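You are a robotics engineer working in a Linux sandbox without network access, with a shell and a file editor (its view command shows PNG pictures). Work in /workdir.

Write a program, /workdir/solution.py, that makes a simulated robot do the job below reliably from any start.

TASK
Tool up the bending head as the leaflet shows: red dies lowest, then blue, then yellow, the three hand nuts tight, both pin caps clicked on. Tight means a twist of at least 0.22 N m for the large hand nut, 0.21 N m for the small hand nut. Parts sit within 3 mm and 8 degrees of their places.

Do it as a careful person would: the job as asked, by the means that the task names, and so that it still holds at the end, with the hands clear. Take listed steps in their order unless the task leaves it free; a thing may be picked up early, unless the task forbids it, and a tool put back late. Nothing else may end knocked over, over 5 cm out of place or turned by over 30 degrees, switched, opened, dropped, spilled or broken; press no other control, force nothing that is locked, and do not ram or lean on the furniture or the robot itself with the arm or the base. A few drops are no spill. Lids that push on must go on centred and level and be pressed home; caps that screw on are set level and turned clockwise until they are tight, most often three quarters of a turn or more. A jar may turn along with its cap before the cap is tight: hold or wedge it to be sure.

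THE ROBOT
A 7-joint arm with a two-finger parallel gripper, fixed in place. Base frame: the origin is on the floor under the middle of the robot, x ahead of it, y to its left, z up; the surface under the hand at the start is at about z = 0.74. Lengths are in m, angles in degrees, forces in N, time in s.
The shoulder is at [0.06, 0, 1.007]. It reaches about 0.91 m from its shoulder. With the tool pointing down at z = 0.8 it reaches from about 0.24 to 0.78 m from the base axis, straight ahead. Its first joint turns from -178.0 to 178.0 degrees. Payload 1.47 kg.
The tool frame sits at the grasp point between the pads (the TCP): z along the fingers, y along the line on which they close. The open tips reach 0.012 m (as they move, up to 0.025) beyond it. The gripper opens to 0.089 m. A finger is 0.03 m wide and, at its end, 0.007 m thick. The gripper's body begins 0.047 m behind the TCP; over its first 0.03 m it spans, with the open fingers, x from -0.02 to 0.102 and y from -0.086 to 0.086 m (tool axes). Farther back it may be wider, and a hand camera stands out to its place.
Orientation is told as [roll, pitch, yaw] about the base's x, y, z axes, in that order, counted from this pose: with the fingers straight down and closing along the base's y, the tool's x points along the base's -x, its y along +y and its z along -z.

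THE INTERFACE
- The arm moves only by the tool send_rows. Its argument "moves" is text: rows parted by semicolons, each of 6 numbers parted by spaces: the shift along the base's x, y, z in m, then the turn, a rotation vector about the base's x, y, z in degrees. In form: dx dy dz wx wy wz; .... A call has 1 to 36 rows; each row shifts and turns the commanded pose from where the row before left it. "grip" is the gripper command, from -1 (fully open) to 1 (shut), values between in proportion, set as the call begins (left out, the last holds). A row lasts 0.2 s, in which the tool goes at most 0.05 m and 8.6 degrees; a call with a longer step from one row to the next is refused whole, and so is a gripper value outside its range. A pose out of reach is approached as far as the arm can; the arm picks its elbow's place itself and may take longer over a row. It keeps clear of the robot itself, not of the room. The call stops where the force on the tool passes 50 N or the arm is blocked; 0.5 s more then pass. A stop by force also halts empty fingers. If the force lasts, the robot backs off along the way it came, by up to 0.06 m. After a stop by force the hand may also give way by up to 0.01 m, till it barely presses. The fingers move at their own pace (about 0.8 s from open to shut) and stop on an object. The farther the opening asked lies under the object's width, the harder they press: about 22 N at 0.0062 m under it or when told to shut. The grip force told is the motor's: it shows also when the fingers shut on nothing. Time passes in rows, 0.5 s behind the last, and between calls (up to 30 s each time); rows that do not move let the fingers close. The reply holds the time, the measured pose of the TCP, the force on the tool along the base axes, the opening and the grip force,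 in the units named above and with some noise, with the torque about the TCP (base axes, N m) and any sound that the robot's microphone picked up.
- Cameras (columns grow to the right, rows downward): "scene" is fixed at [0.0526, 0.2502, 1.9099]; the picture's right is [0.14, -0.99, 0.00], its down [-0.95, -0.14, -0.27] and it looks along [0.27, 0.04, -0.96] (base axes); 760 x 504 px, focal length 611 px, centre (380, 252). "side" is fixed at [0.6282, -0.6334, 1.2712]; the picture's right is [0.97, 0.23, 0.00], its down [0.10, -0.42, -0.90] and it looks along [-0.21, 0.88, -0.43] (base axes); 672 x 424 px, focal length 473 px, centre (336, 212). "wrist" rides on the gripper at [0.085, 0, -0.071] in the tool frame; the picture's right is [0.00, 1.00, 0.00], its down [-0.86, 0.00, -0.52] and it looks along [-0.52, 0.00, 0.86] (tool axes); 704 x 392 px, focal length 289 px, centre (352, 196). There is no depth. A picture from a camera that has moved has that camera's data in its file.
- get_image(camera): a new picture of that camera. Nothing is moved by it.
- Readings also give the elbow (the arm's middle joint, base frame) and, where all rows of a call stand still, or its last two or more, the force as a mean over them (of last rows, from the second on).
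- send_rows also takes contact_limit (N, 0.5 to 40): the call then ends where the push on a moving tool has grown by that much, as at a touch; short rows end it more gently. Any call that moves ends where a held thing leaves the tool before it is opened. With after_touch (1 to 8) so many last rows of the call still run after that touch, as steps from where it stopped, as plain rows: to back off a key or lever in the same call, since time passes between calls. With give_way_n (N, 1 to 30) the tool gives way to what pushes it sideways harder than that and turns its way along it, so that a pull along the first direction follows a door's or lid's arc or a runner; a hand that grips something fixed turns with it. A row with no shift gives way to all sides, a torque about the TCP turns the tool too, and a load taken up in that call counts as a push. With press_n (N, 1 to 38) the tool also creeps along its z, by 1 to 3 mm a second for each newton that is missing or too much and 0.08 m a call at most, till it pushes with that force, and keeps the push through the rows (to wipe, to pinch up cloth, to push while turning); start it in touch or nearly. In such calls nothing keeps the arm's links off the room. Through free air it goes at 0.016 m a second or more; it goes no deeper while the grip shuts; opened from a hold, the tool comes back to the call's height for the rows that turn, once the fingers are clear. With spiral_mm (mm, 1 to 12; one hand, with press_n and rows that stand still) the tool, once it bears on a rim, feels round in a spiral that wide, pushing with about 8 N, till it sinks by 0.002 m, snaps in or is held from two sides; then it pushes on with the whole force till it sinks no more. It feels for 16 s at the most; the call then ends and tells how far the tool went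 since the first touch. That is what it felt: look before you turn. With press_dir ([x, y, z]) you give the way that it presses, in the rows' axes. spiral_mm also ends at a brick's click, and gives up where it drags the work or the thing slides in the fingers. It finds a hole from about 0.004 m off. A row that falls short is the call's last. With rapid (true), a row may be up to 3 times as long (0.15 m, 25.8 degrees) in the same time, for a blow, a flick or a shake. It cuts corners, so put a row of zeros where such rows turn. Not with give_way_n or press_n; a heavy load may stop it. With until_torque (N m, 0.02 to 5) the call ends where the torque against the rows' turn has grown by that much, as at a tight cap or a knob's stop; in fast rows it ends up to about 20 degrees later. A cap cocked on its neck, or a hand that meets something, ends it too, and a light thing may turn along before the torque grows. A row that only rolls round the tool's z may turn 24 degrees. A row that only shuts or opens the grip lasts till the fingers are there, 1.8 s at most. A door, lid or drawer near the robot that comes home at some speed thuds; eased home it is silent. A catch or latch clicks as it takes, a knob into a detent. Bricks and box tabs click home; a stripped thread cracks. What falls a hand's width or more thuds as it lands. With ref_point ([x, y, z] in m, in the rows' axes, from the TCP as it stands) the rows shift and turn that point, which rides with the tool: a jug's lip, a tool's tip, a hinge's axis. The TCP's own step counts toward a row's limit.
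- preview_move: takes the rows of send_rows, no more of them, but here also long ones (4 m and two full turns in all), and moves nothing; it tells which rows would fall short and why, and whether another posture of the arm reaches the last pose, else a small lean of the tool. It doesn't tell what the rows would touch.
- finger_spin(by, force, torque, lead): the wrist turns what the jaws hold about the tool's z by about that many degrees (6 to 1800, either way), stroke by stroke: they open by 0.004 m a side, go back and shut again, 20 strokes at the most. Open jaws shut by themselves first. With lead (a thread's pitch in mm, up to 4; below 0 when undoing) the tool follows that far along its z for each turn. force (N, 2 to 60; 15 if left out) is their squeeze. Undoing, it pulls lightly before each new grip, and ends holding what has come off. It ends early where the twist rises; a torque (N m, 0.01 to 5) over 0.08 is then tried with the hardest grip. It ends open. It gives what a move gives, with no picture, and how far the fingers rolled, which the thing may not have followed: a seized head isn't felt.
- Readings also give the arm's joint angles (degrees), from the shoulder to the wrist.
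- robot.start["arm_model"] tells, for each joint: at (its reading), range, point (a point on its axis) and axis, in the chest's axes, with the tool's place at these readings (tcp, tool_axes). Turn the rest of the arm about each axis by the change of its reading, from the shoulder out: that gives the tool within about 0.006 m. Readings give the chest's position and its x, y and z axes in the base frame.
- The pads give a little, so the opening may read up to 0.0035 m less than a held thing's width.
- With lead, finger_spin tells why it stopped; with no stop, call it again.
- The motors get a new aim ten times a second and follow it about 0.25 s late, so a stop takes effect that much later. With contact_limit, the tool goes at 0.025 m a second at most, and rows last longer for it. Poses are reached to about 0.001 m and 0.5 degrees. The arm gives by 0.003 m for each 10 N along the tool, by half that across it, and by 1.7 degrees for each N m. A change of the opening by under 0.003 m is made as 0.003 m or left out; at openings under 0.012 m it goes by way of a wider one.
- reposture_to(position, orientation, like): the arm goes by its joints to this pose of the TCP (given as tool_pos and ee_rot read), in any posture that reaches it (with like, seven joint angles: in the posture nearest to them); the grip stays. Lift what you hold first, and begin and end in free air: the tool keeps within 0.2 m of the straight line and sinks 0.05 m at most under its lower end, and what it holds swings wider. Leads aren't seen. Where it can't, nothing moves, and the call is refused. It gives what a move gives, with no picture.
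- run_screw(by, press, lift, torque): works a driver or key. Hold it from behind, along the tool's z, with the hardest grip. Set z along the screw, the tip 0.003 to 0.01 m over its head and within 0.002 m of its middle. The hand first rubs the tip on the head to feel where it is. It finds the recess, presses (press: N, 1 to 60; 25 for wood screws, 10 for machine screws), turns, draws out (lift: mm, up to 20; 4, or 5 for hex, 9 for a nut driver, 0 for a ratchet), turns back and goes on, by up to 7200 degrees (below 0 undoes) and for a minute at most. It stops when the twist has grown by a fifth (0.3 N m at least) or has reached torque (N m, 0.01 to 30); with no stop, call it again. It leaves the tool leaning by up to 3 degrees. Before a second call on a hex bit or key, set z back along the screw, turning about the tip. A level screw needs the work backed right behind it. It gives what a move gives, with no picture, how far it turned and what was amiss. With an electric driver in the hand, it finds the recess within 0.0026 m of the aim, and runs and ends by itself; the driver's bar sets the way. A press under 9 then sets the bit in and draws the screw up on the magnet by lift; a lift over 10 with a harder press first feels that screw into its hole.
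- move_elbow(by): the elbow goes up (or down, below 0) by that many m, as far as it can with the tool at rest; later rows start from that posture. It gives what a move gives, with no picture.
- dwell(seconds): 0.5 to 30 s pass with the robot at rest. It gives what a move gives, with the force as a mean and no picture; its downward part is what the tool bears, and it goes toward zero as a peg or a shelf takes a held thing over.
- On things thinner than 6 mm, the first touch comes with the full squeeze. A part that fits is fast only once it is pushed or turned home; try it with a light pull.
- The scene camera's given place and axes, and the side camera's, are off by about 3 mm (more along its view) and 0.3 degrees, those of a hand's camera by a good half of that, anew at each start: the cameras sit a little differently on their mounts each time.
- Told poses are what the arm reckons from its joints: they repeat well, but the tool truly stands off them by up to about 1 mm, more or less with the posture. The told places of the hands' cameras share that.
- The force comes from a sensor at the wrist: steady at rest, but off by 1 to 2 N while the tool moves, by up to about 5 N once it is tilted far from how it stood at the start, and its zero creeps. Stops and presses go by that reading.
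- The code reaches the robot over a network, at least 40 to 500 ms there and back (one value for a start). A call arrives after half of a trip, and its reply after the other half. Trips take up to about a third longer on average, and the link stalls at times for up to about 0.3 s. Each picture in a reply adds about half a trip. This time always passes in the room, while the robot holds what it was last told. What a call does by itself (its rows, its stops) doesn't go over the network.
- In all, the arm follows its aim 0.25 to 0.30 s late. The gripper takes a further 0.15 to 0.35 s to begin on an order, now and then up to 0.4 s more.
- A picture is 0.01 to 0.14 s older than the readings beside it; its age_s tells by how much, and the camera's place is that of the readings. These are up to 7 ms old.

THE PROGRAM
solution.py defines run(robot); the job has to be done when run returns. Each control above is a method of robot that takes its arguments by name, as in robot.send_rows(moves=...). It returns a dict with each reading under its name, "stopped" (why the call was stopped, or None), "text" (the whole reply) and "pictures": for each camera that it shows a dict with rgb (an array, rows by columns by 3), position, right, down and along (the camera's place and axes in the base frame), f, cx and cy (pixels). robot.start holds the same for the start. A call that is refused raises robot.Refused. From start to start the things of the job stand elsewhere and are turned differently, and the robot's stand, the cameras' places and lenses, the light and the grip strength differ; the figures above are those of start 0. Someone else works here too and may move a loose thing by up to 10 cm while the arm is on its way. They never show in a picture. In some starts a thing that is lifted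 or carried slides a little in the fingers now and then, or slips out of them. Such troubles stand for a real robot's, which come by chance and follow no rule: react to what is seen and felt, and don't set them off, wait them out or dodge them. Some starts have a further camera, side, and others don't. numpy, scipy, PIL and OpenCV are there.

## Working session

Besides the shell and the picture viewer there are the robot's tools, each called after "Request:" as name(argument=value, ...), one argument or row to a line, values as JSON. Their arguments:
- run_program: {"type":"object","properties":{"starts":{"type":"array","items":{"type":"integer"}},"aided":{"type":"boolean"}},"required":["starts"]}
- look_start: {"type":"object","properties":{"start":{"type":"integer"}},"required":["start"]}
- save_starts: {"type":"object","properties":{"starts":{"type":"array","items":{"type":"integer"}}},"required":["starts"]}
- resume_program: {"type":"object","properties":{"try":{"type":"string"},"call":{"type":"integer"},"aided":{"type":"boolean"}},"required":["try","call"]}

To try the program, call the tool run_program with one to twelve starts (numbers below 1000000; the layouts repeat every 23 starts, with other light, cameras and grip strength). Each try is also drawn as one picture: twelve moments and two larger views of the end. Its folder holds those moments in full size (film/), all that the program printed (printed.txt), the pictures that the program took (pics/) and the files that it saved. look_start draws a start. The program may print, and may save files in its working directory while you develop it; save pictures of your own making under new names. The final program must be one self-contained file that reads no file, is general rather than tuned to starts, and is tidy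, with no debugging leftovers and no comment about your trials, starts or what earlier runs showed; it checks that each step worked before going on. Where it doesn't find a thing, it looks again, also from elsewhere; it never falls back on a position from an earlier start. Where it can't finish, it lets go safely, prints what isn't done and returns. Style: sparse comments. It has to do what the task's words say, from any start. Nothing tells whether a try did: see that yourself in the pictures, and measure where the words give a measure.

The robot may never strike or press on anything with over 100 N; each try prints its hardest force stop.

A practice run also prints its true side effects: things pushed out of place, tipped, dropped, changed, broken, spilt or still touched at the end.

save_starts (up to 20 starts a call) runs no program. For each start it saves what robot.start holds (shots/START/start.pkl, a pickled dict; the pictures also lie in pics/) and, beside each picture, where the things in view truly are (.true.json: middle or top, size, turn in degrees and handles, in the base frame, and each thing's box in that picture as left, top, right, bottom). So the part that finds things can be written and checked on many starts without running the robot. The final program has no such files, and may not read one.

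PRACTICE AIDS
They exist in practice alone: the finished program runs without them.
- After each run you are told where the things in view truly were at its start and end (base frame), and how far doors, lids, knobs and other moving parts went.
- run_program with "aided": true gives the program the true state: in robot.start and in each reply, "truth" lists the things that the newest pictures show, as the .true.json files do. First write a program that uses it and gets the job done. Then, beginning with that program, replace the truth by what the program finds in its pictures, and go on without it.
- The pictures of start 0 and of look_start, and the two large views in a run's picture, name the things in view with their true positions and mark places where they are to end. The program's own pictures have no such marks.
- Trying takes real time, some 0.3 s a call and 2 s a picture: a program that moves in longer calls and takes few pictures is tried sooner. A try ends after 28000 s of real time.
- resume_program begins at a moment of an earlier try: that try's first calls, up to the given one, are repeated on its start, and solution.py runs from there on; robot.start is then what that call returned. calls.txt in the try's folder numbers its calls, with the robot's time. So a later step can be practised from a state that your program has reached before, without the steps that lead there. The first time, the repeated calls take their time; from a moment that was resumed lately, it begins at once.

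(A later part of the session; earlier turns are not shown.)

```bash
cd /workdir && wc -l src/*.py dev/wrap.py && cat src/a_geom.py src/b_arm.py
```

```text
  426 src/a_geom.py
  205 src/b_arm.py
   96 src/c_vision.py
  216 src/d_search.py
  154 src/e_parts.py
  256 src/f_bench.py
  231 src/g_handling.py
  223 src/h_job.py
  109 dev/wrap.py
 1916 total
"""Tools up the bending head. Lengths are in mm and angles in degrees; poses are 4x4 matrices."""
import collections
import copy
import functools
import itertools

import cv2
import numpy as np
from scipy.spatial.transform import Rotation


# ---------------------------------------------------------------- poses

def shift(x=0.0, y=0.0, z=0.0):
    T = np.eye(4)
    T[:3, 3] = x, y, z
    return T


def turn(x=0.0, y=0.0, z=0.0):
    T = np.eye(4)
    T[:3, :3] = cv2.Rodrigues(np.radians([x, y, z], dtype=float))[0]
    return T


def flat(x, y, z, yaw):
    return shift(x, y, z) @ turn(z=yaw)


def down(heading, pitch=0.0, roll=0.0):
    """The tool pointing down, its camera side toward the heading; pitch raises the camera side."""
    return turn(z=heading) @ turn(y=-pitch) @ turn(x=180 + roll)


def facing(direction):
    """A turn that brings this direction straight down."""
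    T = np.eye(4)
    T[:3, :3] = Rotation.align_vectors([(0, 0, -1)], [direction])[0].as_matrix()
    return T


def inv(T):
    return np.linalg.inv(T)


def apply(T, points):
    return np.asarray(points, float) @ T[:3, :3].T + T[:3, 3]


def rotvec(R):
    return Rotation.from_matrix(R[:3, :3]).as_rotvec(degrees=True)


def nudge(T, step):
    """Shift T and turn it about its own origin, both along the outer axes."""
    out = T.copy()
    out[:3, :3] = turn(*step[3:6])[:3, :3] @ T[:3, :3]
    out[:3, 3] += step[:3]
    return out


def between(A, B):
    """The step that nudges A onto B."""
    return np.r_[B[:3, 3] - A[:3, 3], rotvec(B[:3, :3] @ A[:3, :3].T)]


def wrap(angle, period=360.0):
    return (angle + period / 2) % period - period / 2


def bearing(v):
    return np.degrees(np.arctan2(v[1], v[0]))


def yaw_of(T):
    return bearing(T[:2, 0])


def tilt_of(T):
    return np.degrees(np.arccos(np.clip(T[2, 2], -1, 1)))


def unit(v):
    return v / (np.linalg.norm(v, axis=-1, keepdims=True) + 1e-12)


def rect(x0, x1, y0, y1):
    return np.array([(x0, y0), (x1, y0), (x1, y1), (x0, y1)], float)


def arc(x, y, r, n=16, start=0, stop=360):
    a = np.radians(start + (stop - start) * (np.arange(n) + 0.5) / n)
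    return np.c_[x + r * np.cos(a), y + r * np.sin(a)]


def raised(points, z):
    return np.c_[points, np.full(len(points), float(z))]


# ---------------------------------------------------------------- shapes

class Shape:
    """Edge samples to look for, colour probes, and convex solids that hide or obstruct."""

    def __init__(self, folds=1, faces=(), colour=None):
        self.folds, self.faces, self.colour = folds, unit(np.array([(0, 0, -1), *faces], float)), colour
        self.points, self.tangents = np.zeros((0, 3)), np.zeros((0, 3))
        self.radii, self.usual, self.below = np.zeros(0), np.zeros(0, bool), False
        self.solids, self.corners, self.probes = [], [], []

    def add(self, points, tangents, radius=0.0):
        self.points = np.vstack([self.points, points])
        self.tangents = np.vstack([self.tangents, np.broadcast_to(unit(tangents), points.shape)])
        self.radii = np.r_[self.radii, np.full(len(points), radius)]
        self.usual = np.r_[self.usual, np.full(len(points), not self.below)]

    def underside(self):
        """The edges added from here on count only for a part that may have tipped."""
        self.below = True

    def line(self, a, b, pitch=3.0, radius=0.0):
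        a, b = np.array(a, float), np.array(b, float)
        n = max(1, int(np.linalg.norm(b - a) / pitch - 0.5))
        self.add(a + (b - a) * np.linspace(0, 1, n + 2)[1:-1, None], b - a, radius)

    def outline(self, polygon, z, pitch=3.0, closed=True):
        p = raised(np.array(polygon, float), z)
        for a, b in zip(p if closed else p[:-1], np.roll(p, -1, 0)):
            self.line(a, b, pitch)

    def curve(self, polygon, z):
        p = raised(polygon, z)
        self.add(p, np.roll(p, -1, 0) - np.roll(p, 1, 0))

    def circle(self, x, y, r, z, n=16, start=0, stop=360):
        p = arc(0, 0, r, n, start, stop)
        self.add(raised(p + (x, y), z), raised(p[:, ::-1] * (-1, 1), 0))

    def uprights(self, polygon, z0, z1, pitch=6.0):
        for x, y in polygon:
            self.line((x, y, z0), (x, y, z1), pitch)

    def groove(self, a, b, height, ends):
        """A die's half-round groove from a to b, with the solid on its left."""
        radius, inward = height / 2 - 4, unit(np.subtract(b, a)[::-1] * (-1.0, 1))
        for z in (4, height - 4):
            self.line((*a, z), (*b, z))
        across, up = arc(0, 0, 1, 10, -90, 90).T
        for end in ends:
            self.add(np.c_[end + radius * across[:, None] * inward, height / 2 + radius * up],
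                     np.c_[-up[:, None] * inward, across])

    def prism(self, polygon, z0, z1, cuts=()):
        p = np.array(polygon, float)
        n = unit((np.roll(p, -1, 0) - p)[:, ::-1] * (1, -1))
        self.solids.append((np.vstack([(0, 0, 1), (0, 0, -1), raised(n, 0), *cuts]),
                            np.r_[z1, -z0, (n * p).sum(1), np.zeros(len(cuts))]))
        self.corners.append(np.vstack([raised(p, z0), raised(p, z1)]))

    def rod(self, x, y, r, z0, z1, pitch=None):
        """A cylinder; with a pitch, its two silhouette lines are looked for too."""
        self.prism(arc(x, y, r), z0, z1)
        if pitch:
            for side in (-r, r):
                self.line((x, y, z0), (x, y, z1), pitch, side)

    def probe(self, colour, points, z, share=0.9):
        """This share of the points should show the colour; a share below 0 should not show it."""
        self.probes.append((colour, raised(np.array(points, float), z), share))

    def label(self, colour, x0, x1, y0, y1, z):
        self.outline(rect(x0, x1, y0, y1), z, 2.5)
        self.probe(colour, np.vstack([rect(x0 + m, x1 - m, y0 + m, y1 - m) for m in (3, 7)]), z)

    def middle(self):
        corners = np.vstack(self.corners)
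        return (corners.min(0) + corners.max(0)) / 2

    def radius(self):
        return np.linalg.norm((np.vstack(self.corners) - self.middle)[:, :2], axis=1).max()

    def hull(self):
        return np.vstack(self.corners + [self.points])

    def whole(self):
        whole = copy.copy(self)
        whole.usual = np.ones_like(self.usual)
        return whole

    def resting(self, face):
        """The pose on a level surface with this direction down and the middle over the origin."""
        T = facing(face)
        return shift(*-apply(T, self.middle)[:2], -apply(T, np.vstack(self.corners))[:, 2].min()) @ T

    def rests(self):
        """The poses in which the shape can lie by itself, upright first."""
        return [self.resting(face) for face in self.faces]

    def top_samples(self):
        """Some of the edge samples that show from above."""
        shown = np.flatnonzero(self.usual & (np.abs(self.tangents[:, 2]) < 0.95) & (np.abs(self.points[:, 2] - 0.3) > 0.1)
                               & ~self.hides(self.points, np.array([0, 0, 1e4])))
        return shown[::len(shown) // 90 + 1]

    def hides(self, points, eye):
        hidden = np.zeros(len(points), bool)
        for normals, offsets in self.solids:
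            rate = (eye - points) @ normals.T
            room = offsets - 0.4 - points @ normals.T
            at = room / np.where(np.abs(rate) < 1e-9, 1e-9, rate)
            enter = np.where(rate <= -1e-9, at, 0).max(1)
            leave = np.where(rate > -1e-9, at, 1).min(1)
            hidden |= np.maximum(enter, 0) < np.minimum(leave, 1)
        return hidden

    def distance(self, points):
        """A lower bound on how far each point lies outside the solids."""
        least = np.inf
        for normals, offsets in self.solids:
            beyond = points @ normals.T - offsets
            across, up = beyond[:, normals[:, 2] == 0].max(1), beyond[:, :2].max(1)
            least = np.minimum(least, np.where((across > 0) & (up > 0), np.maximum(np.hypot(across, up), beyond[:, -1]),
                                               beyond.max(1)))
        return least


PLATE, STACK, BAR_TOP = 40.0, 118.0, 134.0
SPINDLE, DRIVE_HOLE, SQUARE_POST, TIE_POST = (0, 0), (-3, 33), (64, -7), (75, 55)
PINS = (12, -75), (68, -75)
SLOT = (-66, 23)
THICKNESS = {"red": 30.0, "blue": 26.0, "yellow": 22.0}
SIDES = [(0, 0, 1), (0, 1, 0), (0, -1, 0), (1, 0, 0), (-1, 0, 0)]


def head_shape():
    """Origin under the spindle, x toward the square post, y toward the leaflet."""
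    s = Shape()
    for box, z in ((rect(-128, 123.2, -103.3, 88.3), 8.5), (rect(-31.9, 101.7, -95.7, 75.7), PLATE),
                   (rect(-111.9, -32.4, -12.2, 58.1), 37.4)):
        s.outline(box, z, 9)
        s.prism(box, 0, z)
    half = [(-101.6, 24), (-66.5, 24), (-66.5, 6.5), (-73.5, 6.5), (-73.5, 14.5), (-82.2, 14.5)]
    holder = np.array(half + [(x, -y) for x, y in half[::-1]]) + (0, 23)
    s.outline(holder, 120.5, 4)
    s.uprights(holder[[0, 1, 2, 9, 10, 11]], PLATE, 118, 8)
    for box in ((-101.6, -82.2, -1, 47), (-101.6, -66.5, 37.5, 47), (-101.6, -66.5, -1, 8.5),
                (-73.5, -66.5, 29.5, 47), (-73.5, -66.5, -1, 16.5)):
        s.prism(rect(*box), 0, 120.5)
    s.rod(*SPINDLE, 7.95, PLATE, 131.5, 6)
    s.rod(*TIE_POST, 12.9, PLATE, 118.2, 6)
    s.circle(*TIE_POST, 12.9, 118.2, 24)
    s.rod(*TIE_POST, 7.95, STACK, 131.5)
    for post in (SPINDLE, TIE_POST):
        s.circle(*post, 7.95, 131.5)
        s.circle(*post, 4, 144.6)
        s.rod(*post, 4.2, 131, 144.6)
    square = rect(-4.7, 4.7, -4.7, 4.7) + SQUARE_POST
    s.uprights(square, PLATE, 116.8)
    s.prism(square, PLATE, 116.8)
    s.rod(*SQUARE_POST, 2.2, 116, 127.6)
    s.circle(*SQUARE_POST, 1.95, 127.6, 8)
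    for pin in PINS:
        s.rod(*pin, 3.92, PLATE, 131.7, 6)
        s.circle(*pin, 2.5, 133.2, 8)
    s.circle(*DRIVE_HOLE, 4.85, PLATE)
    s.probe("orange", np.vstack([rect(-97, -87, 4, 42), rect(-96, -88, 16, 30)]), 120.5)
    s.probe("orange", rect(-55, -40, -6, 52), 37.4)
    s.probe("orange", np.vstack([rect(-110, -50, -85, -45), rect(10, 90, -50, 30)]), 24, -0.9)
    return s


def bend_shape(colour):
    s, h = Shape(1, [(0, 0, 1), (-1, 0, 0), (0, 1, 0), (0.88, 0.48, 0)]), THICKNESS[colour]
    s.circle(0, 0, 25.5, h, 48)
    s.circle(0, 0, 14, h, 28)
    for z in (h, 0):
        s.circle(0, 0, 9.4, z, 12)
        s.circle(0, 0, 28, z, 30, 185, 425)
        s.outline([(8.1, 27), (8.1, 44.1), (-28, 44.1), (-28, 0)], z, 2, closed=False)
        s.circle(*DRIVE_HOLE, 4.2, z)
        s.underside()
    for z in (4, h - 4):
        s.circle(0, 0, 28, z, 30, 185, 425)
    s.uprights([(8, 44)], 0, h, 3)
    s.groove((-28, 44), (-28, 0), h, [(-28, 44)])
    s.rod(0, 0, 28, 0, h)
    s.prism(rect(-28, 8, 0, 44), 0, h)
    s.probe(colour, arc(0, 0, 20, 12), h)
    s.probe(colour, arc(0, 0, 8, 6), h, -0.8)
    return s


def clamp_shape(colour):
    s, h = Shape(1, SIDES), THICKNESS[colour]
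    half = [(29.7, 20.85), (0, 20.85), (0, 5.9), (-8.3, 5.9), (-8.3, 11.85), (-15.95, 11.85)]
    body = half + [(x, -y) for x, y in half[::-1]]
    s.label(colour, 4.85, 24.9, -17, 17, h)
    for z in (h, 0):
        s.outline(body, z, 2)
        s.underside()
    s.uprights([(x, y) for x, y in body if x < 1 and abs(y) > 6], 0, h, 3)
    s.groove(body[-1], body[0], h, [body[-1], body[0]])
    for box in ((0, 30, -21, 21), (-9, 1, -6, 6), (-16, -8.3, -12, 12)):
        s.prism(rect(*box), 0, h)
    s.probe(colour, np.vstack([rect(0, 30, -10, 10), rect(10, 20, -22, 22)]), h, -0.8)
    return s


def wiper_shape(colour):
    s, h = Shape(1, [*SIDES[:-1], (-1, 1, 0)], "brass"), THICKNESS[colour]
    body = [(-50, -21), (21, -21), (21, 11), (-18, 11)]
    s.label(colour, -26, -9, -18, 1, h)
    for z in (h, 0):
        s.outline(body, z)
        s.outline(rect(-5.25, 5.25, -5.25, 5.25), z, 2)
        s.underside()
    s.uprights(body[2:], 0, h, 3)
    s.groove(*body[:2], h, body[1:2])
    s.prism(body, 0, h)
    s.probe("brass", [(-36, -16), (-31, -12), (0, -15), (8, -11), (16, -16), (15, -3), (15, 6), (-12, 6)], h)
    return s


def pressure_shape(colour):
    s, h = Shape(1, SIDES), THICKNESS[colour]
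    body = rect(-44.9, 44.9, -11, 20.9)
    s.label(colour, -19, 19, -7, 17, h)
    for z in (h, 0):
        s.outline(body, z, 4)
        for x in (-28, 28):
            s.circle(x, 0, 4.5, z)
        s.underside()
    s.uprights(body[:2], 0, h, 3)
    s.groove(*body[2:], h, body[2:])
    s.prism(rect(-45, 45, -11, 21), 0, h)
    s.probe(colour, np.vstack([rect(-25, 25, 9, 16), rect(-39, 39, -5, 15)]), h, -0.8)
    return s


def bar_shape():
    s, body = Shape(2, SIDES[1:], "orange"), rect(-61.3, 61.3, -13.9, 13.9)
    for z in (16, 0):
        s.outline(body, z, 4)
        for x in (-46.5, 46.5):
            s.circle(x, 0, 8.5, z, 24)
        s.underside()
    s.uprights(body, 0, 16, 3)
    s.prism(rect(-61.5, 61.5, -14, 14), 0, 16)
    s.probe("orange", np.vstack([rect(-x, x, -8, 8) for x in (10, 22, 33)]), 16)
    s.probe("table", np.vstack([rect(-x, x, -27, 27) for x in (10, 30, 50)]), 8, 0.3)
    return s


def drive_pin_shape():
    """Origin at the tip."""
    s = Shape(360, [(1, 0, -0.058)], "green")
    s.circle(0, 0, 8.7, 107.4, 24)
    s.circle(0, 0, 8.95, 86.5, 24)
    s.rod(0, 0, 8.95, 86.5, 106.5, 2.5)
    s.rod(0, 0, 3.96, 36, 86.5, 2.5)
    s.underside()
    s.rod(0, 0, 3.96, 0, 36, 2.5)
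    s.circle(0, 0, 3.2, 0, 12)
    s.probe("green", arc(0, 0, 4.5, 8), 108)
    return s


def post_shape(radius, height):
    s = Shape(360)
    s.rod(0, 0, radius, 0, height)
    return s


def nut_shape(colour, radius, lobe, boss, bore):
    s, a = Shape(6, [(0, 0, 1), (0, 1, 0), (1, 0, 0)], colour), np.radians(np.arange(60) * 6 + 3)
    ring = np.c_[np.cos(a), np.sin(a)]
    s.curve(ring * (radius + lobe * np.cos(6 * a))[:, None], 26.5)
    s.curve(ring * (radius + 0.8 + lobe * np.cos(6 * a))[:, None], 14.6)
    s.rod(0, 0, radius - lobe + 0.8, 14.6, 26.5)
    s.underside()
    s.rod(0, 0, boss, 0, 14.6, 1.5)
    s.circle(0, 0, boss, 0, 36)
    s.circle(0, 0, bore, 0)
    s.probe(colour, arc(0, 0, radius - 5.5, 12), 26.5)
    s.probe("table", arc(0, 0, radius + 16, 12), 18, 0.4)
    return s


def cap_shape():
    s = Shape(360, [(0, 0, 1), (1, 0, 0)], "dark")
    s.circle(0, 0, 8, 18.3, 24)
    s.circle(0, 0, 9.1, 16.6, 24)
    s.circle(0, 0, 8.95, 0.3, 24)
    s.rod(0, 0, 9.2, 0, 17, 2)
    s.underside()
    s.circle(0, 0, 4.3, 0, 24)
    s.probe("dark", arc(0, 0, 4, 8), 18)
    s.probe("table", arc(0, 0, 25, 12), 9, 0.4)
    return s


def leaflet_shape():
    """Origin in the middle of the lower edge; the sheet leans back toward y."""
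    s, lean = Shape(), turn(x=-29)
    sheet = apply(lean, [(-210, 0, 0), (210, 0, 0), (210, 0, 303), (-210, 0, 303)])
    for a, b in zip(sheet, np.roll(sheet, -1, 0)):
        s.line(a, b, 14)
    s.prism(rect(-212, 212, 0, 200), 0, 267, [lean[:3, 1] * -1])
    s.probes.append(("paper", apply(lean, [(x, 0, z) for z in (7, 60, 120) for x in (-203, 203)]
                                    + [(x, 0, 7) for x in range(-160, 161, 40)]), 0.9))
    s.probe("paper", [(x, -8) for x in range(-200, 201, 40)] + [(-222, 8), (222, 8)], 0, -0.8)
    return s


DIES = {"bend": bend_shape, "clamp": clamp_shape, "wiper": wiper_shape, "pressure": pressure_shape}
SHAPES = {f"{colour} {die} die": make(colour) for die, make in DIES.items() for colour in THICKNESS}
SHAPES.update({"drive pin": drive_pin_shape(), "pin cap": cap_shape(), "tie bar": bar_shape(),
               "small hand nut": nut_shape("blue", 11.96, 1.34, 8.9, 2.6),
               "large hand nut": nut_shape("dark", 17.32, 1.91, 13.2, 4.4),
               "stand": post_shape(36, 36), "column": post_shape(90, 400), "head": head_shape(), "leaflet": leaflet_shape()})


# ---------------------------------------------------------------- the arm

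FULL_OPENING = 88.7
SHOULDER = np.array([60.0, 0.0, 1007.0])
LENS = shift(85, 0, -71) @ turn(y=-31.1) @ turn(z=90)


def tip_depth(opening):
    """How far the finger tips reach beyond the TCP."""
    return float(np.interp(opening, [0, 22, 33, 44, 56, 67, 78, 89], [24.5, 24.8, 24.4, 23.5, 21.8, 19.4, 16.2, 12.2]))


def finger_boxes(opening, bulge=15.0):
    """Corners of the boxes that make up both fingers and their links, in the tool frame."""
    tip, face, knuckle = tip_depth(opening), opening / 2, 57 + 0.36 * opening
    slices = [(tip, face, face + 7), (tip - 7, face, face + 7), (tip - 7.5, face, face + bulge),
              (tip - 41, face, face + 16), (-38 - 0.28 * opening, face - 8, knuckle)]
    return [np.array([(x, side * y, z) for x in (-16, 16) for z, *span in pair for y in span])
            for side in (-1, 1) for pair in zip(slices, slices[1:])]


def skin(corners, pitch):
    """Points on the faces of a box."""
    c = np.array(corners, float).reshape(2, 2, 2, 3)
    steps = [np.linspace(0, 1, int(np.linalg.norm(np.diff(c, axis=k), axis=3).max() / pitch) + 2) for k in range(3)]
    grid = np.stack(np.meshgrid(*steps), -1).reshape(-1, 3)
    grid = grid[(grid % 1 == 0).any(1)]
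    return np.einsum("ni,nj,nk,ijkd->nd", *(np.c_[1 - g, g] for g in grid.T), c)


@functools.cache
def hand_points(opening):
    """Points all over the fingers, the palm, the camera and the housing."""
    boxes = (((-25.5, 30), (-50, 50), (-46.5, -60)), ((30, 48), (-23, 23), (-52, -80)),
             ((48, 105), (-21, 21), (-64, -105)), ((-56, -20), (-31, 31), (-80, -120)))
    rings = (-66, 25.5, 55), (-80, 26, 56), (-92, 32, 56), (-108, 38, 55), (-125, 42, 50), (-150, 46, 46), (-190, 50, 50)
    ring = np.sign(arc(0, 0, 1, 40)) * np.abs(arc(0, 0, 1, 40)) ** 0.6
    return np.vstack([*(skin(box, 6) for box in finger_boxes(opening)),
                      *(skin(list(itertools.product(*box)), 8) for box in boxes),
                      *(raised(ring * (x, y), z) for z, x, y in rings)])


class Kinematics:
    def __init__(self, start):
        model, chest = start["arm_model"], np.array(start["chest position"])
        self.zero, self.limits = np.array(model["at"]), np.array(model["range"])
        self.points, self.axes = (np.array(model["point"]) + chest) * 1000, unit(np.array(model["axis"]))
        self.tool = shift(*(np.array(model["tcp"]) + chest) * 1000)
        self.tool[:3, :3] = Rotation.from_matrix(np.array(model["tool_axes"]).T).as_matrix()

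    def forward(self, joints):
        R, t, axes, points = np.eye(3), np.zeros(3), [], []
        for axis, point, angle in zip(self.axes, self.points, np.radians(joints - self.zero)):
            axes.append(R @ axis)
            points.append(R @ point + t)
            R = R @ cv2.Rodrigues(axis * angle)[0]
            t = points[-1] - R @ point
        T = shift(*t)
        T[:3, :3] = R
        return T @ self.tool, np.array(axes), np.array(points)

    def solutions(self, T):
        """Joint angles for the pose with the elbow upright: with the wrist bent down, then with it bent up."""
        wrist = T[:3, 3] - 200 * T[:3, 2] - SHOULDER
        for bend in (60, -40) if np.linalg.norm(wrist) < 750 else ():
            joints = np.array([bearing(wrist), 20, 0, 80, 0, bend, wrap(bearing(wrist) - heading_of(T))])
            for _ in range(20):
                at, axes, points = self.forward(joints)
                error = between(at, T) * (1, 1, 1, 5, 5, 5)
                if np.abs(error).max() < 0.3:
                    break
                J = np.vstack([np.radians(np.cross(axes, at[:3, 3] - points)).T, 5 * axes.T])
                J[:, 2] = 0
                step = J.T @ np.linalg.solve(J @ J.T + 0.01 * np.eye(6), error)
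                joints = joints + step * min(1, 20 / np.abs(step).max())
                joints[:6] = np.clip(joints[:6], self.limits[:6, 0] + 4, self.limits[:6, 1] - 4)
            if joints[3] < 36 and abs(joints[4]) < 90:
                return
            if np.abs(error).max() < 0.3 and 36 < joints[3] < 172:
                yield np.r_[joints[:6], wrap(joints[6])]

    def reaches(self, T):
        return next(self.solutions(T), None) is not None

    def solve(self, T):
        """Joint angles for the pose that the arm gets to without flipping its wrist, or None."""
        for joints in self.solutions(T):
            if abs(joints[4]) < (115 if joints[5] > 0 else 25):
                return joints if abs(joints[6]) < 150 else None
        return None

    def forearm(self, joints):
        """Points along the middle of the forearm and the wrist."""
        elbow, _, wrist, flange = self.forward(joints)[2][3:]
        return np.vstack([np.linspace(elbow, wrist, 8), (wrist + flange) / 2])


def heading_of(T):
    return bearing(T[:2, 1]) + 90


def to_polar(T):
    """Bearing, radius and height about the shoulder; the wrist's roll and the lean as seen from there."""
    side = bearing(T[:2, 3] - SHOULDER[:2])
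    R = turn(z=-side) @ T
    axis = np.cross((0, 0, -1), R[:3, 2])
    lean = unit(axis) * np.degrees(np.arctan2(np.linalg.norm(axis), -R[2, 2]))
    return np.r_[side, np.linalg.norm(T[:2, 3] - SHOULDER[:2]), T[2, 3], yaw_of(turn(*-lean) @ R), lean[:2]]


def from_polar(p):
    return flat(*SHOULDER[:2], p[2], p[0]) @ shift(p[1]) @ turn(*p[4:]) @ down(p[3])


def spaced(poses, pace):
    """The path through the poses in steps that fit into a row."""
    path = []
    for a, b in zip(poses, poses[1:]):
        step = between(a, b)
        n = int(np.ceil(max(np.linalg.norm(step[:3]) / pace, np.linalg.norm(step[3:]) / 8)))
        path += [nudge(a, step * k / n) for k in range(1, n + 1)]
    return path


class Arm:
    """Keeps track of the commanded pose, which the rows count from, beside the measured one."""

    def __init__(self, robot):
        self.robot, self.kinematics = robot, Kinematics(robot.start)
        self.clicks, self.lost = 0, False
        self.read(robot.start)
        self.aim = self.pose

    def read(self, reply):
        self.reply = reply
        self.pose = shift(*np.array(reply["tool_pos"]) * 1000)
        self.pose[:3, :3] = (Rotation.from_euler("xyz", reply["ee_rot"], degrees=True).as_matrix()
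                             @ np.diag([-1.0, 1, -1]))
        self.opening = reply["gripper_width"] * 1000
        self.force, self.twist = np.array(reply["ft_force"]), reply["torque"][2]
        self.clicks += any(sound in str(reply.get("heard")) for sound in ("snap", "click"))
        self.joints = np.array(reply["joint angles"])
        self.lost |= "left the tool" in str(reply["stopped"])
        return not reply["stopped"]

    def rows(self, steps, **options):
        text = ";".join(" ".join("%.6f" % v for v in np.r_[s[:3] / 1000, s[3:]]) for s in np.array(steps, float))
        return self.read(self.robot.send_rows(moves=text, **options))

    def follow(self, poses, **options):
        """One row to each pose; False if the call was stopped."""
        for i in range(0, len(poses), 36):
            path = [self.aim] + list(poses[i:i + 36])
            done = self.rows([between(a, b) for a, b in zip(path, path[1:])], **options)
            if not done or np.linalg.norm(between(self.pose, path[-1])) > 12:
                self.aim = self.stopped_on(path) if "contact_limit" in options else self.pose
                return False
            self.aim = path[-1]
        return True

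    def stopped_on(self, path):
        """After a touch the commanded pose lies on the path, as far along as the tool got."""
        nearest = []
        for a, b in zip(path, path[1:]):
            step = between(a, b)
            share = (self.pose - a)[:3, 3] @ step[:3] / (step[:3] @ step[:3] + 1e-9)
            nearest.append(nudge(a, step * np.clip(share, 0, 1)))
        return min(nearest, key=lambda T: np.linalg.norm(between(T, self.pose)))

    def settle(self):
        """At rest in free air the commanded pose can't be far from the measured one."""
        slack = np.array([0.5, 0.5, 0.7, 0.15, 0.15, 0.15])
        self.aim = nudge(self.pose, np.clip(between(self.pose, self.aim), -slack, slack))

    def line(self, T, pace=30.0, **options):
        return self.follow(spaced([self.aim, T], pace), **options)

    def feel(self, T, limit, pace=5.0):
        """Go toward T gently; False if something was touched on the way."""
        return self.line(T, pace, contact_limit=limit)

    def rest(self):
        self.rows(np.zeros((3, 6)))

    def jump(self, T, joints):
        angles = Rotation.from_matrix(T[:3, :3] @ np.diag([-1.0, 1, -1])).as_euler("xyz", degrees=True)
        done = self.read(self.robot.reposture_to(position=(T[:3, 3] / 1000).tolist(), orientation=angles.tolist(),
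                                                 like=joints.tolist()))
        self.aim = T if done else self.pose
        return done

    def raise_elbow(self):
        self.read(self.robot.move_elbow(by=0.2))

    def grip(self, opening):
        self.rows([np.zeros(6)], grip=float(np.clip(1 - 2 * opening / FULL_OPENING, -1, 1)))
        self.lost = False

    def spin(self, angle, lead, torque):
        """Run a nut down by strokes of the wrist; False once it resists."""
        done = self.read(self.robot.finger_spin(by=angle, force=15, torque=torque, lead=lead))
        self.aim = self.pose
        return done
```

```bash
cd /workdir && cat src/c_vision.py src/d_search.py
```

```text
# ---------------------------------------------------------------- pictures

class View:
    """A picture with its camera's pose (x right, y down, z along)."""

    def __init__(self, picture, opening=None):
        self.rgb, self.f = picture["rgb"], picture["f"]
        self.centre = np.array([picture["cx"], picture["cy"]]) - 0.5
        self.pose = shift(*np.array(picture["position"]) * 1000)
        self.pose[:3, :3] = Rotation.from_matrix(np.c_[picture["right"], picture["down"], picture["along"]]).as_matrix()
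        self.image = cv2.GaussianBlur(self.rgb.astype(np.float32), (0, 0), 0.6)
        self.blocked = np.ones(self.rgb.shape[:2], np.uint8)
        self.blocked[3:-3, 3:-3] = 0
        if opening is not None:
            for box in finger_boxes(opening, 7):
                hull = cv2.convexHull(self.pixels(apply(inv(LENS), box)).round().astype(np.int32))
                cv2.fillConvexPoly(self.blocked, hull, 1)
            self.blocked = cv2.dilate(self.blocked, np.ones((7, 7), np.uint8))

    def pixels(self, seen):
        return seen[..., :2] / np.maximum(seen[..., 2:], 1) * self.f + self.centre

    def project(self, points):
        return self.pixels(apply(inv(self.pose), points))

    def on_plane(self, pixels, z):
        rays = (pixels - self.centre) / self.f @ self.pose[:3, :2].T + self.pose[:3, 2]
        return self.pose[:3, 3] + rays * (z - self.pose[2, 3]) / np.minimum(rays[..., 2:], -1e-3)

    def open_at(self, pixels):
        u, v = np.clip(pixels.round(), 0, np.array(self.blocked.shape[::-1]) - 1).astype(int).T
        return self.blocked[v, u] == 0

    def samples(self, shape, T, screens=()):
        """The shape's visible edge samples: points in its own frame, pixels, directions in the picture."""
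        eye = apply(inv(T), self.pose[:3, 3])
        across = unit(raised((shape.points - eye)[:, 1::-1] * (-1, 1), 0))
        points = shape.points + across * shape.radii[:, None]
        pixels = self.project(apply(T, points))
        along = unit(self.project(apply(T, points + 0.1 * shape.tangents)) - pixels)
        seen = shape.usual & self.open_at(pixels) & ~shape.hides(points, eye)
        for screen in screens:
            seen &= ~screen.hides(apply(T, points), self.pose[:3, 3])
        return points[seen], pixels[seen], along[seen]

    def edges(self, pixels, along, reach):
        """For each sample the likeliest edge across it: place, normal and strength."""
        normal = along[:, ::-1] * (-1, 1)
        steps = np.arange(-reach - 1, reach + 1.01, 0.5)
        grid = pixels[:, None] + steps[:, None] * normal[:, None]
        profile = sum(cv2.remap(self.image, (grid + k * along[:, None]).astype(np.float32), None, cv2.INTER_CUBIC,
                                borderMode=cv2.BORDER_REPLICATE) for k in (-1, 0, 1)) / 3
        slope = np.linalg.norm(profile[:, 2:] - profile[:, :-2], axis=2)
        inner, steps = slope[:, 1:-1], steps[2:-2]
        merit = inner * ((inner >= slope[:, 2:]) & (inner >= slope[:, :-2])) * np.exp(-(steps / reach) ** 2)
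        row, best = np.arange(len(pixels)), merit.argmax(1)
        a, b, c = (slope[row, best + k] for k in range(3))
        offset = steps[best] + np.clip(0.25 * (a - c) / np.minimum(a - 2 * b + c, -1e-6), -0.5, 0.5)
        return pixels + offset[:, None] * normal, normal, np.where(merit.max(1) > 0, b, 0)


def align(shape, T, views, freedom, reaches=(4, 3, 2, 1.5, 1.5), screens=(), lens_freedom=None):
    """Fit the shape's pose to the edges in the views; freedom is the prior spread along the outer axes.

    Returns the pose, the share of samples that lie on an edge, and the step found for the camera's mount.
    """
    spread = np.maximum(np.r_[freedom, np.zeros(6) if lens_freedom is None else lens_freedom], 1e-9)
    free, x, share = np.flatnonzero(spread > 1e-6), np.zeros(12), 0.0
    for reach in reaches:
        found = []
        for view in views:
            mounted = view.pose
            view.pose = mounted @ nudge(np.eye(4), x[6:])
            points, pixels, along = view.samples(shape, nudge(T, x), screens)
            view.pose = mounted
            if len(points):
                found.append((view, points, *view.edges(pixels, along, reach)))
        if sum(len(f[1]) for f in found) < 12:
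            return T, 0.0, np.zeros(6)
        strength = np.concatenate([f[4] for f in found])

        def misfit(x):
            pose, lens = nudge(T, x), nudge(np.eye(4), x[6:])
            return np.concatenate([((view.pixels(apply(inv(view.pose @ lens) @ pose, points)) - at) * normal).sum(1)
                                   for view, points, at, normal, _ in found])

        for _ in range(3):
            r = misfit(x)
            J = np.array([(misfit(x + 0.01 * np.eye(12)[k]) - r) / 0.01 for k in free]).T
            weight = np.clip((strength - 4) / 16, 0, 1) ** 2 / (1 + (r / max(0.3, reach / 4)) ** 2)
            prior = 1 / spread[free] ** 2
            x[free] -= np.linalg.solve(J.T * weight @ J + np.diag(prior), J.T * weight @ r + prior * x[free])
        share = float(np.mean((np.abs(misfit(x)) < 0.8) & (strength > 5)))
    return nudge(T, x), share, x[6:]


# ---------------------------------------------------------------- finding things

def ramp(value, low, high):
    return np.clip((value - low) / (high - low), 0, 1)


class Thing:
    def __init__(self, kind, pose, score=1.0, tipped=False):
        self.kind, self.shape, self.pose, self.score, self.tipped = kind, SHAPES[kind], pose, score, tipped

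    @property
    def hull(self):
        return apply(self.pose, self.shape.hull)

    @property
    def middle(self):
        return apply(self.pose, self.shape.middle)

    def distance(self, points):
        return self.shape.distance(apply(inv(self.pose), points))

    def hides(self, points, eye):
        back = inv(self.pose)
        return self.shape.hides(apply(back, points), apply(back, eye))


class Plan:
    """A picture redrawn as if seen straight from above, with maps of its colours and edge directions."""

    PITCH = 1.5
    HUES = {"red": (0, 9, 0.3), "orange": (18, 7, 0.4), "brass": (46, 18, 0.2), "yellow": (54, 11, 0.25),
            "green": (133, 17, 0.3), "blue": (221, 14, 0.25)}

    def __init__(self, view, centre, reach):
        self.view, self.eye, self.z = view, view.pose[:3, 3], centre[2]
        self.corner = np.array(centre[:2]) - reach
        steps = np.arange(0, 2 * reach, self.PITCH)
        grid = np.stack(np.broadcast_arrays(self.corner[0] + steps, self.corner[1] + steps[:, None], self.z), -1)
        pixels = view.project(grid).astype(np.float32)
        blur = 0.4 * self.PITCH * view.f / (self.eye[2] - self.z)
        image = cv2.remap(cv2.GaussianBlur(view.rgb.astype(np.float32), (0, 0), max(blur, 0.3)), pixels, None,
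                          cv2.INTER_LINEAR)
        self.open = cv2.remap(view.blocked, pixels, None, cv2.INTER_NEAREST, borderValue=1) == 0
        self.open[[0, -1]] = self.open[:, [0, -1]] = False
        self.image, self.colours = image, self.classify(image)
        slope = cv2.Sobel(image, -1, 1, 0, scale=1 / 8) + 1j * cv2.Sobel(image, -1, 0, 1, scale=1 / 8)
        field = (slope ** 2).sum(2) / ((np.abs(slope) ** 2).sum(2) + 60)
        self.field = cv2.GaussianBlur(field.real, (0, 0), 0.9) + 1j * cv2.GaussianBlur(field.imag, (0, 0), 0.9)

    def classify(self, image):
        hue, saturation, value = cv2.split(cv2.cvtColor(image, cv2.COLOR_RGB2HSV))
        maps = {name: ramp(np.abs(wrap(hue - middle)), span + 5, span) * ramp(saturation, least - 0.05, least + 0.08)
                * ramp(value, 40, 70) for name, (middle, span, least) in self.HUES.items()}
        grey = self.open & (saturation < 0.3) & (value > 50) & (value < 190)
        if not grey.any():
            grey = ~grey
        tint = cv2.GaussianBlur((image @ np.float32([-0.5, 1, -0.5])) / (value + 10), (0, 0), 1.2)
        table = (grey & (tint > np.percentile(tint[grey], 85) - 0.045)).astype(np.float32)
        level = ((cv2.blur(value * table, (55, 55)) + 0.02 * np.median(value[table > 0]))
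                 / (cv2.blur(table, (55, 55)) + 0.02))
        maps["table"] = table * ramp(value / level, 0.6, 0.75)
        maps["dark"] = ramp(value / level, 0.95, 0.85) * ramp(saturation, 0.45, 0.35) * (1 - 0.5 * maps["table"])
        maps["paper"] = ramp(value / level, 1.15, 1.3) * ramp(saturation, 0.35, 0.25)
        return maps

    def cells(self, origins, points):
        scale = (self.eye[2] - self.z) / np.maximum(self.eye[2] - points[:, 2], 1)
        at = (origins[:, None] + points[:, :2] - self.eye[:2]) * scale[:, None] + self.eye[:2] - self.corner
        u, v = np.clip(at / self.PITCH + 0.5, 0, len(self.open) - 1).astype(int).transpose(2, 0, 1)
        return v, u

    def shows(self, thing, screens):
        """Whether all of the thing would be in plain sight."""
        corners = apply(thing.pose, thing.shape.points[thing.shape.top_samples])
        hidden = [screen.hides(corners, self.eye).any() for screen in screens if screen is not thing]
        return self.open[self.cells(np.zeros((1, 2)), corners)].all() and not any(hidden)

    def colour_match(self, probes, origins, T):
        match = np.ones(len(origins))
        for colour, points, share in probes:
            cells = self.cells(origins, apply(T, points))
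            seen, shown = self.open[cells], self.colours[colour][cells]
            found = ((shown if share > 0 else 1 - shown) * seen).sum(1) / np.maximum(seen.sum(1), len(points) / 2)
            match *= np.minimum(found / abs(share), 1)
        return match

    def edge_match(self, shape, origins, T):
        top = shape.top_samples
        cells = self.cells(origins, apply(T, shape.points[top]))
        along = shape.tangents[top] @ T[:2, :3].T @ (1, 1j)
        seen = self.open[cells]
        return -((self.field[cells] * along.conj() ** 2).real * seen).sum(1) / np.maximum(seen.sum(1), 0.7 * len(top))

    def guesses(self, shape, z, count):
        """The likeliest upright poses of the shape on a surface at height z."""
        colour, (key, *_), _ = shape.probes[0]
        stride = 4 if shape.radius > 150 else 2 if shape.radius > 25 else 1
        v, u = np.nonzero((self.colours[colour] * self.open)[::stride, ::stride] > 0.45)
        spots = self.corner + np.c_[u, v] * stride * self.PITCH
        spots = self.eye[:2] + (spots - self.eye[:2]) * (self.eye[2] - z - key[2]) / (self.eye[2] - self.z)
        found = [np.zeros((0, 4))]
        for yaw in np.arange(0, 360 / shape.folds, np.clip(300 / shape.radius, 2, 8)):
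            T = flat(0, 0, z, yaw)
            origins = spots - apply(T, key)[:2]
            match = self.colour_match(shape.probes, origins, T)
            origins, match = origins[match > 0.55], match[match > 0.55]
            found.append(np.c_[origins, np.full(len(match), yaw), match * self.edge_match(shape, origins, T)])
        found, poses = np.vstack(found), []
        while len(found) and len(poses) < count:
            x, y, yaw, score = found[found[:, 3].argmax()]
            if score < 0.08:
                break
            poses.append(flat(x, y, z, yaw))
            found = found[(np.hypot(found[:, 0] - x, found[:, 1] - y) > 0.4 * shape.radius)
                          | (np.abs(wrap(found[:, 2] - yaw, 360 / shape.folds)) > 40)]
        return poses

    def find(self, kind, z, count=2, screens=()):
        """Sightings of this kind of thing, the best first."""
        shape, things = SHAPES[kind], []
        for T in self.guesses(shape, z, count):
            marks = apply(T, shape.probes[0][1])
            if any(screen.hides(marks, self.eye).mean() > 0.5 for screen in screens):
                continue
            wide = np.clip(3.5 * self.view.f / np.linalg.norm(T[:3, 3] - self.eye), 2, 8)
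            T, share, _ = align(shape, T, [self.view], (4, 4, 0, 0, 0, 5 * (shape.folds < 360)),
                                (wide, (wide + 2) / 2, 2, 1.5), screens)
            place, turned = T[None, :2, 3], flat(0, 0, z, yaw_of(T))
            edges = ramp(self.edge_match(shape, place, turned)[0], 0, 0.45)
            things.append(Thing(kind, T, share * edges * self.colour_match(shape.probes, place, turned)[0]))
        return sorted(things, key=lambda thing: -thing.score)

    def outline_match(self, shape, T, shifts, lifts):
        """For each lift and shift of the pose, how many edge samples lie along edges, less those that don't."""
        points, pixels, along = self.view.samples(shape, T)
        stride = len(points) // 70 + 1
        along = unit(self.view.on_plane(pixels + along, self.z) - self.view.on_plane(pixels, self.z))[::stride, :2] @ (1, 1j)
        points = apply(T, points[::stride])
        return stride * (np.array([-(self.field[self.cells(shifts, points + (0, 0, lift))] @ along.conj() ** 2).real
                                   for lift in lifts]) - 0.2 * len(points))

    def body_match(self, shape, T):
        """How far the shape's main solid shows its own colour, or at least not the table's."""
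        corners = shape.corners[0]
        probe = (shape.colour or "table", (corners + corners.mean(0)) / 2, 0.5 if shape.colour else -0.5)
        return self.colour_match([probe], np.zeros((1, 2)), T)[0]

    def patches(self, odd, things):
        """Middles and half sizes of the odd patches outside the things' outlines, the largest first."""
        known = np.zeros(odd.shape, np.uint8)
        for thing in things:
            for corners in thing.shape.corners:
                v, u = self.cells(np.zeros((1, 2)), apply(thing.pose, corners))
                cv2.fillConvexPoly(known, cv2.convexHull(np.c_[u[0], v[0]].astype(np.int32)), 1)
        odd = (odd & self.open & (self.colours["table"] < 0.5) & (cv2.dilate(known, np.ones((7, 7))) == 0)).astype(np.uint8)
        odd = cv2.morphologyEx(cv2.morphologyEx(odd, cv2.MORPH_OPEN, np.ones((3, 3))), cv2.MORPH_CLOSE, np.ones((7, 7)))
        boxes = cv2.connectedComponentsWithStats(cv2.morphologyEx(odd, cv2.MORPH_OPEN, np.ones((4, 4))))[2][1:]
        return [(np.r_[self.corner + (box[:2] + box[2:4] / 2) * self.PITCH, self.z], box[2:4].max() * self.PITCH / 2)
                for box in sorted(boxes, key=lambda box: -box[4]) if box[4] * self.PITCH ** 2 > 110]

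    def bench(self):
        """The cells within the outline of the bench top."""
        table = cv2.morphologyEx((self.colours["table"] * self.open > 0.5).astype(np.uint8), cv2.MORPH_OPEN, np.ones((9, 9)))
        if table.any():
            cv2.fillConvexPoly(table, cv2.convexHull(cv2.findNonZero(table)), 1)
        return table > 0

    def changed(self, before):
        """The cells that look different from an earlier plan of the same view."""
        both = self.open & before.open
        old = before.image * np.median(self.image[both] / np.maximum(before.image[both], 1), 0)
        beyond = np.maximum(self.image - cv2.dilate(old, np.ones((3, 3))), cv2.erode(old, np.ones((3, 3))) - self.image)
        return both & (beyond > 7 + 0.07 * old).any(2)


def lying_poses(shape, place):
    """Every way for the shape to lie on a surface at this place."""
    step = np.clip(300 / shape.radius, 5, 12)
    return [flat(*place, yaw) @ rest for rest, face in zip(shape.rests, shape.faces)
            for yaw in np.arange(0, 360 / shape.folds if abs(face[2]) == 1 else 360, step)]


def leaning_poses(shape, place):
    """Poses of the shape turned every way, touching a surface at this place."""
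    faces = {tuple(unit(np.array(face, float)).round(3)) for face in itertools.product((-3, -1, 0, 1, 3), repeat=3)
             if any(face) and (shape.folds < 6 or face[1] == 0 and face[0] >= 0)}
    return [flat(*place, yaw) @ rest for rest in map(shape.resting, faces) for yaw in range(0, 360, 15)]


def best_fit(kind, plans, poses, span, lifts, screens, count=12):
    """The thing of this kind that explains the most edges, from among these poses shifted by up to span and lifted."""
    shape, views, steps = SHAPES[kind].whole, [plan.view for plan in plans], np.arange(-span, span + 1, 3.0)
    shifts = np.array(list(itertools.product(steps, steps)))
    rough = []
    for T in poses:
        match = sum(plan.outline_match(shape, T, shifts, lifts) for plan in plans)
        lift, at = np.unravel_index(match.argmax(), match.shape)
        rough.append((match.max(), shift(*shifts[at], lifts[lift]) @ T))
    starts = []
    for _, T in sorted(rough, key=lambda item: -item[0]):
        if len(starts) < count and all(np.linalg.norm(between(T, other)[3:]) > 20 for other in starts):
            starts.append(T)

    def refined(T, freedom, reaches):
        T, share, _ = align(shape, T, views, freedom, reaches, screens)
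        share *= ramp(np.mean([plan.body_match(shape, T) for plan in plans]), 0, 0.5)
        return (share - 0.3) * sum(len(view.samples(shape, T, screens)[0]) for view in views) ** 0.7, T, share

    level, free = ((3, 3, 0.3, 0.3, 0.3, 4), (5, 3, 2, 1.5)), ((4, 4, 4, 8, 8, 6), (7, 5, 4, 3, 2, 1.5, 1.5))
    fits = sorted((refined(T, *(free if len(lifts) > 1 else level)) for T in starts), key=lambda fit: -fit[0])
    if len(views) > 1:
        fits += [refined(T, *free) for _, T, _ in fits[:count // 3]]
    _, T, share = max(fits, key=lambda fit: fit[0])
    return Thing(kind, T, share)
```

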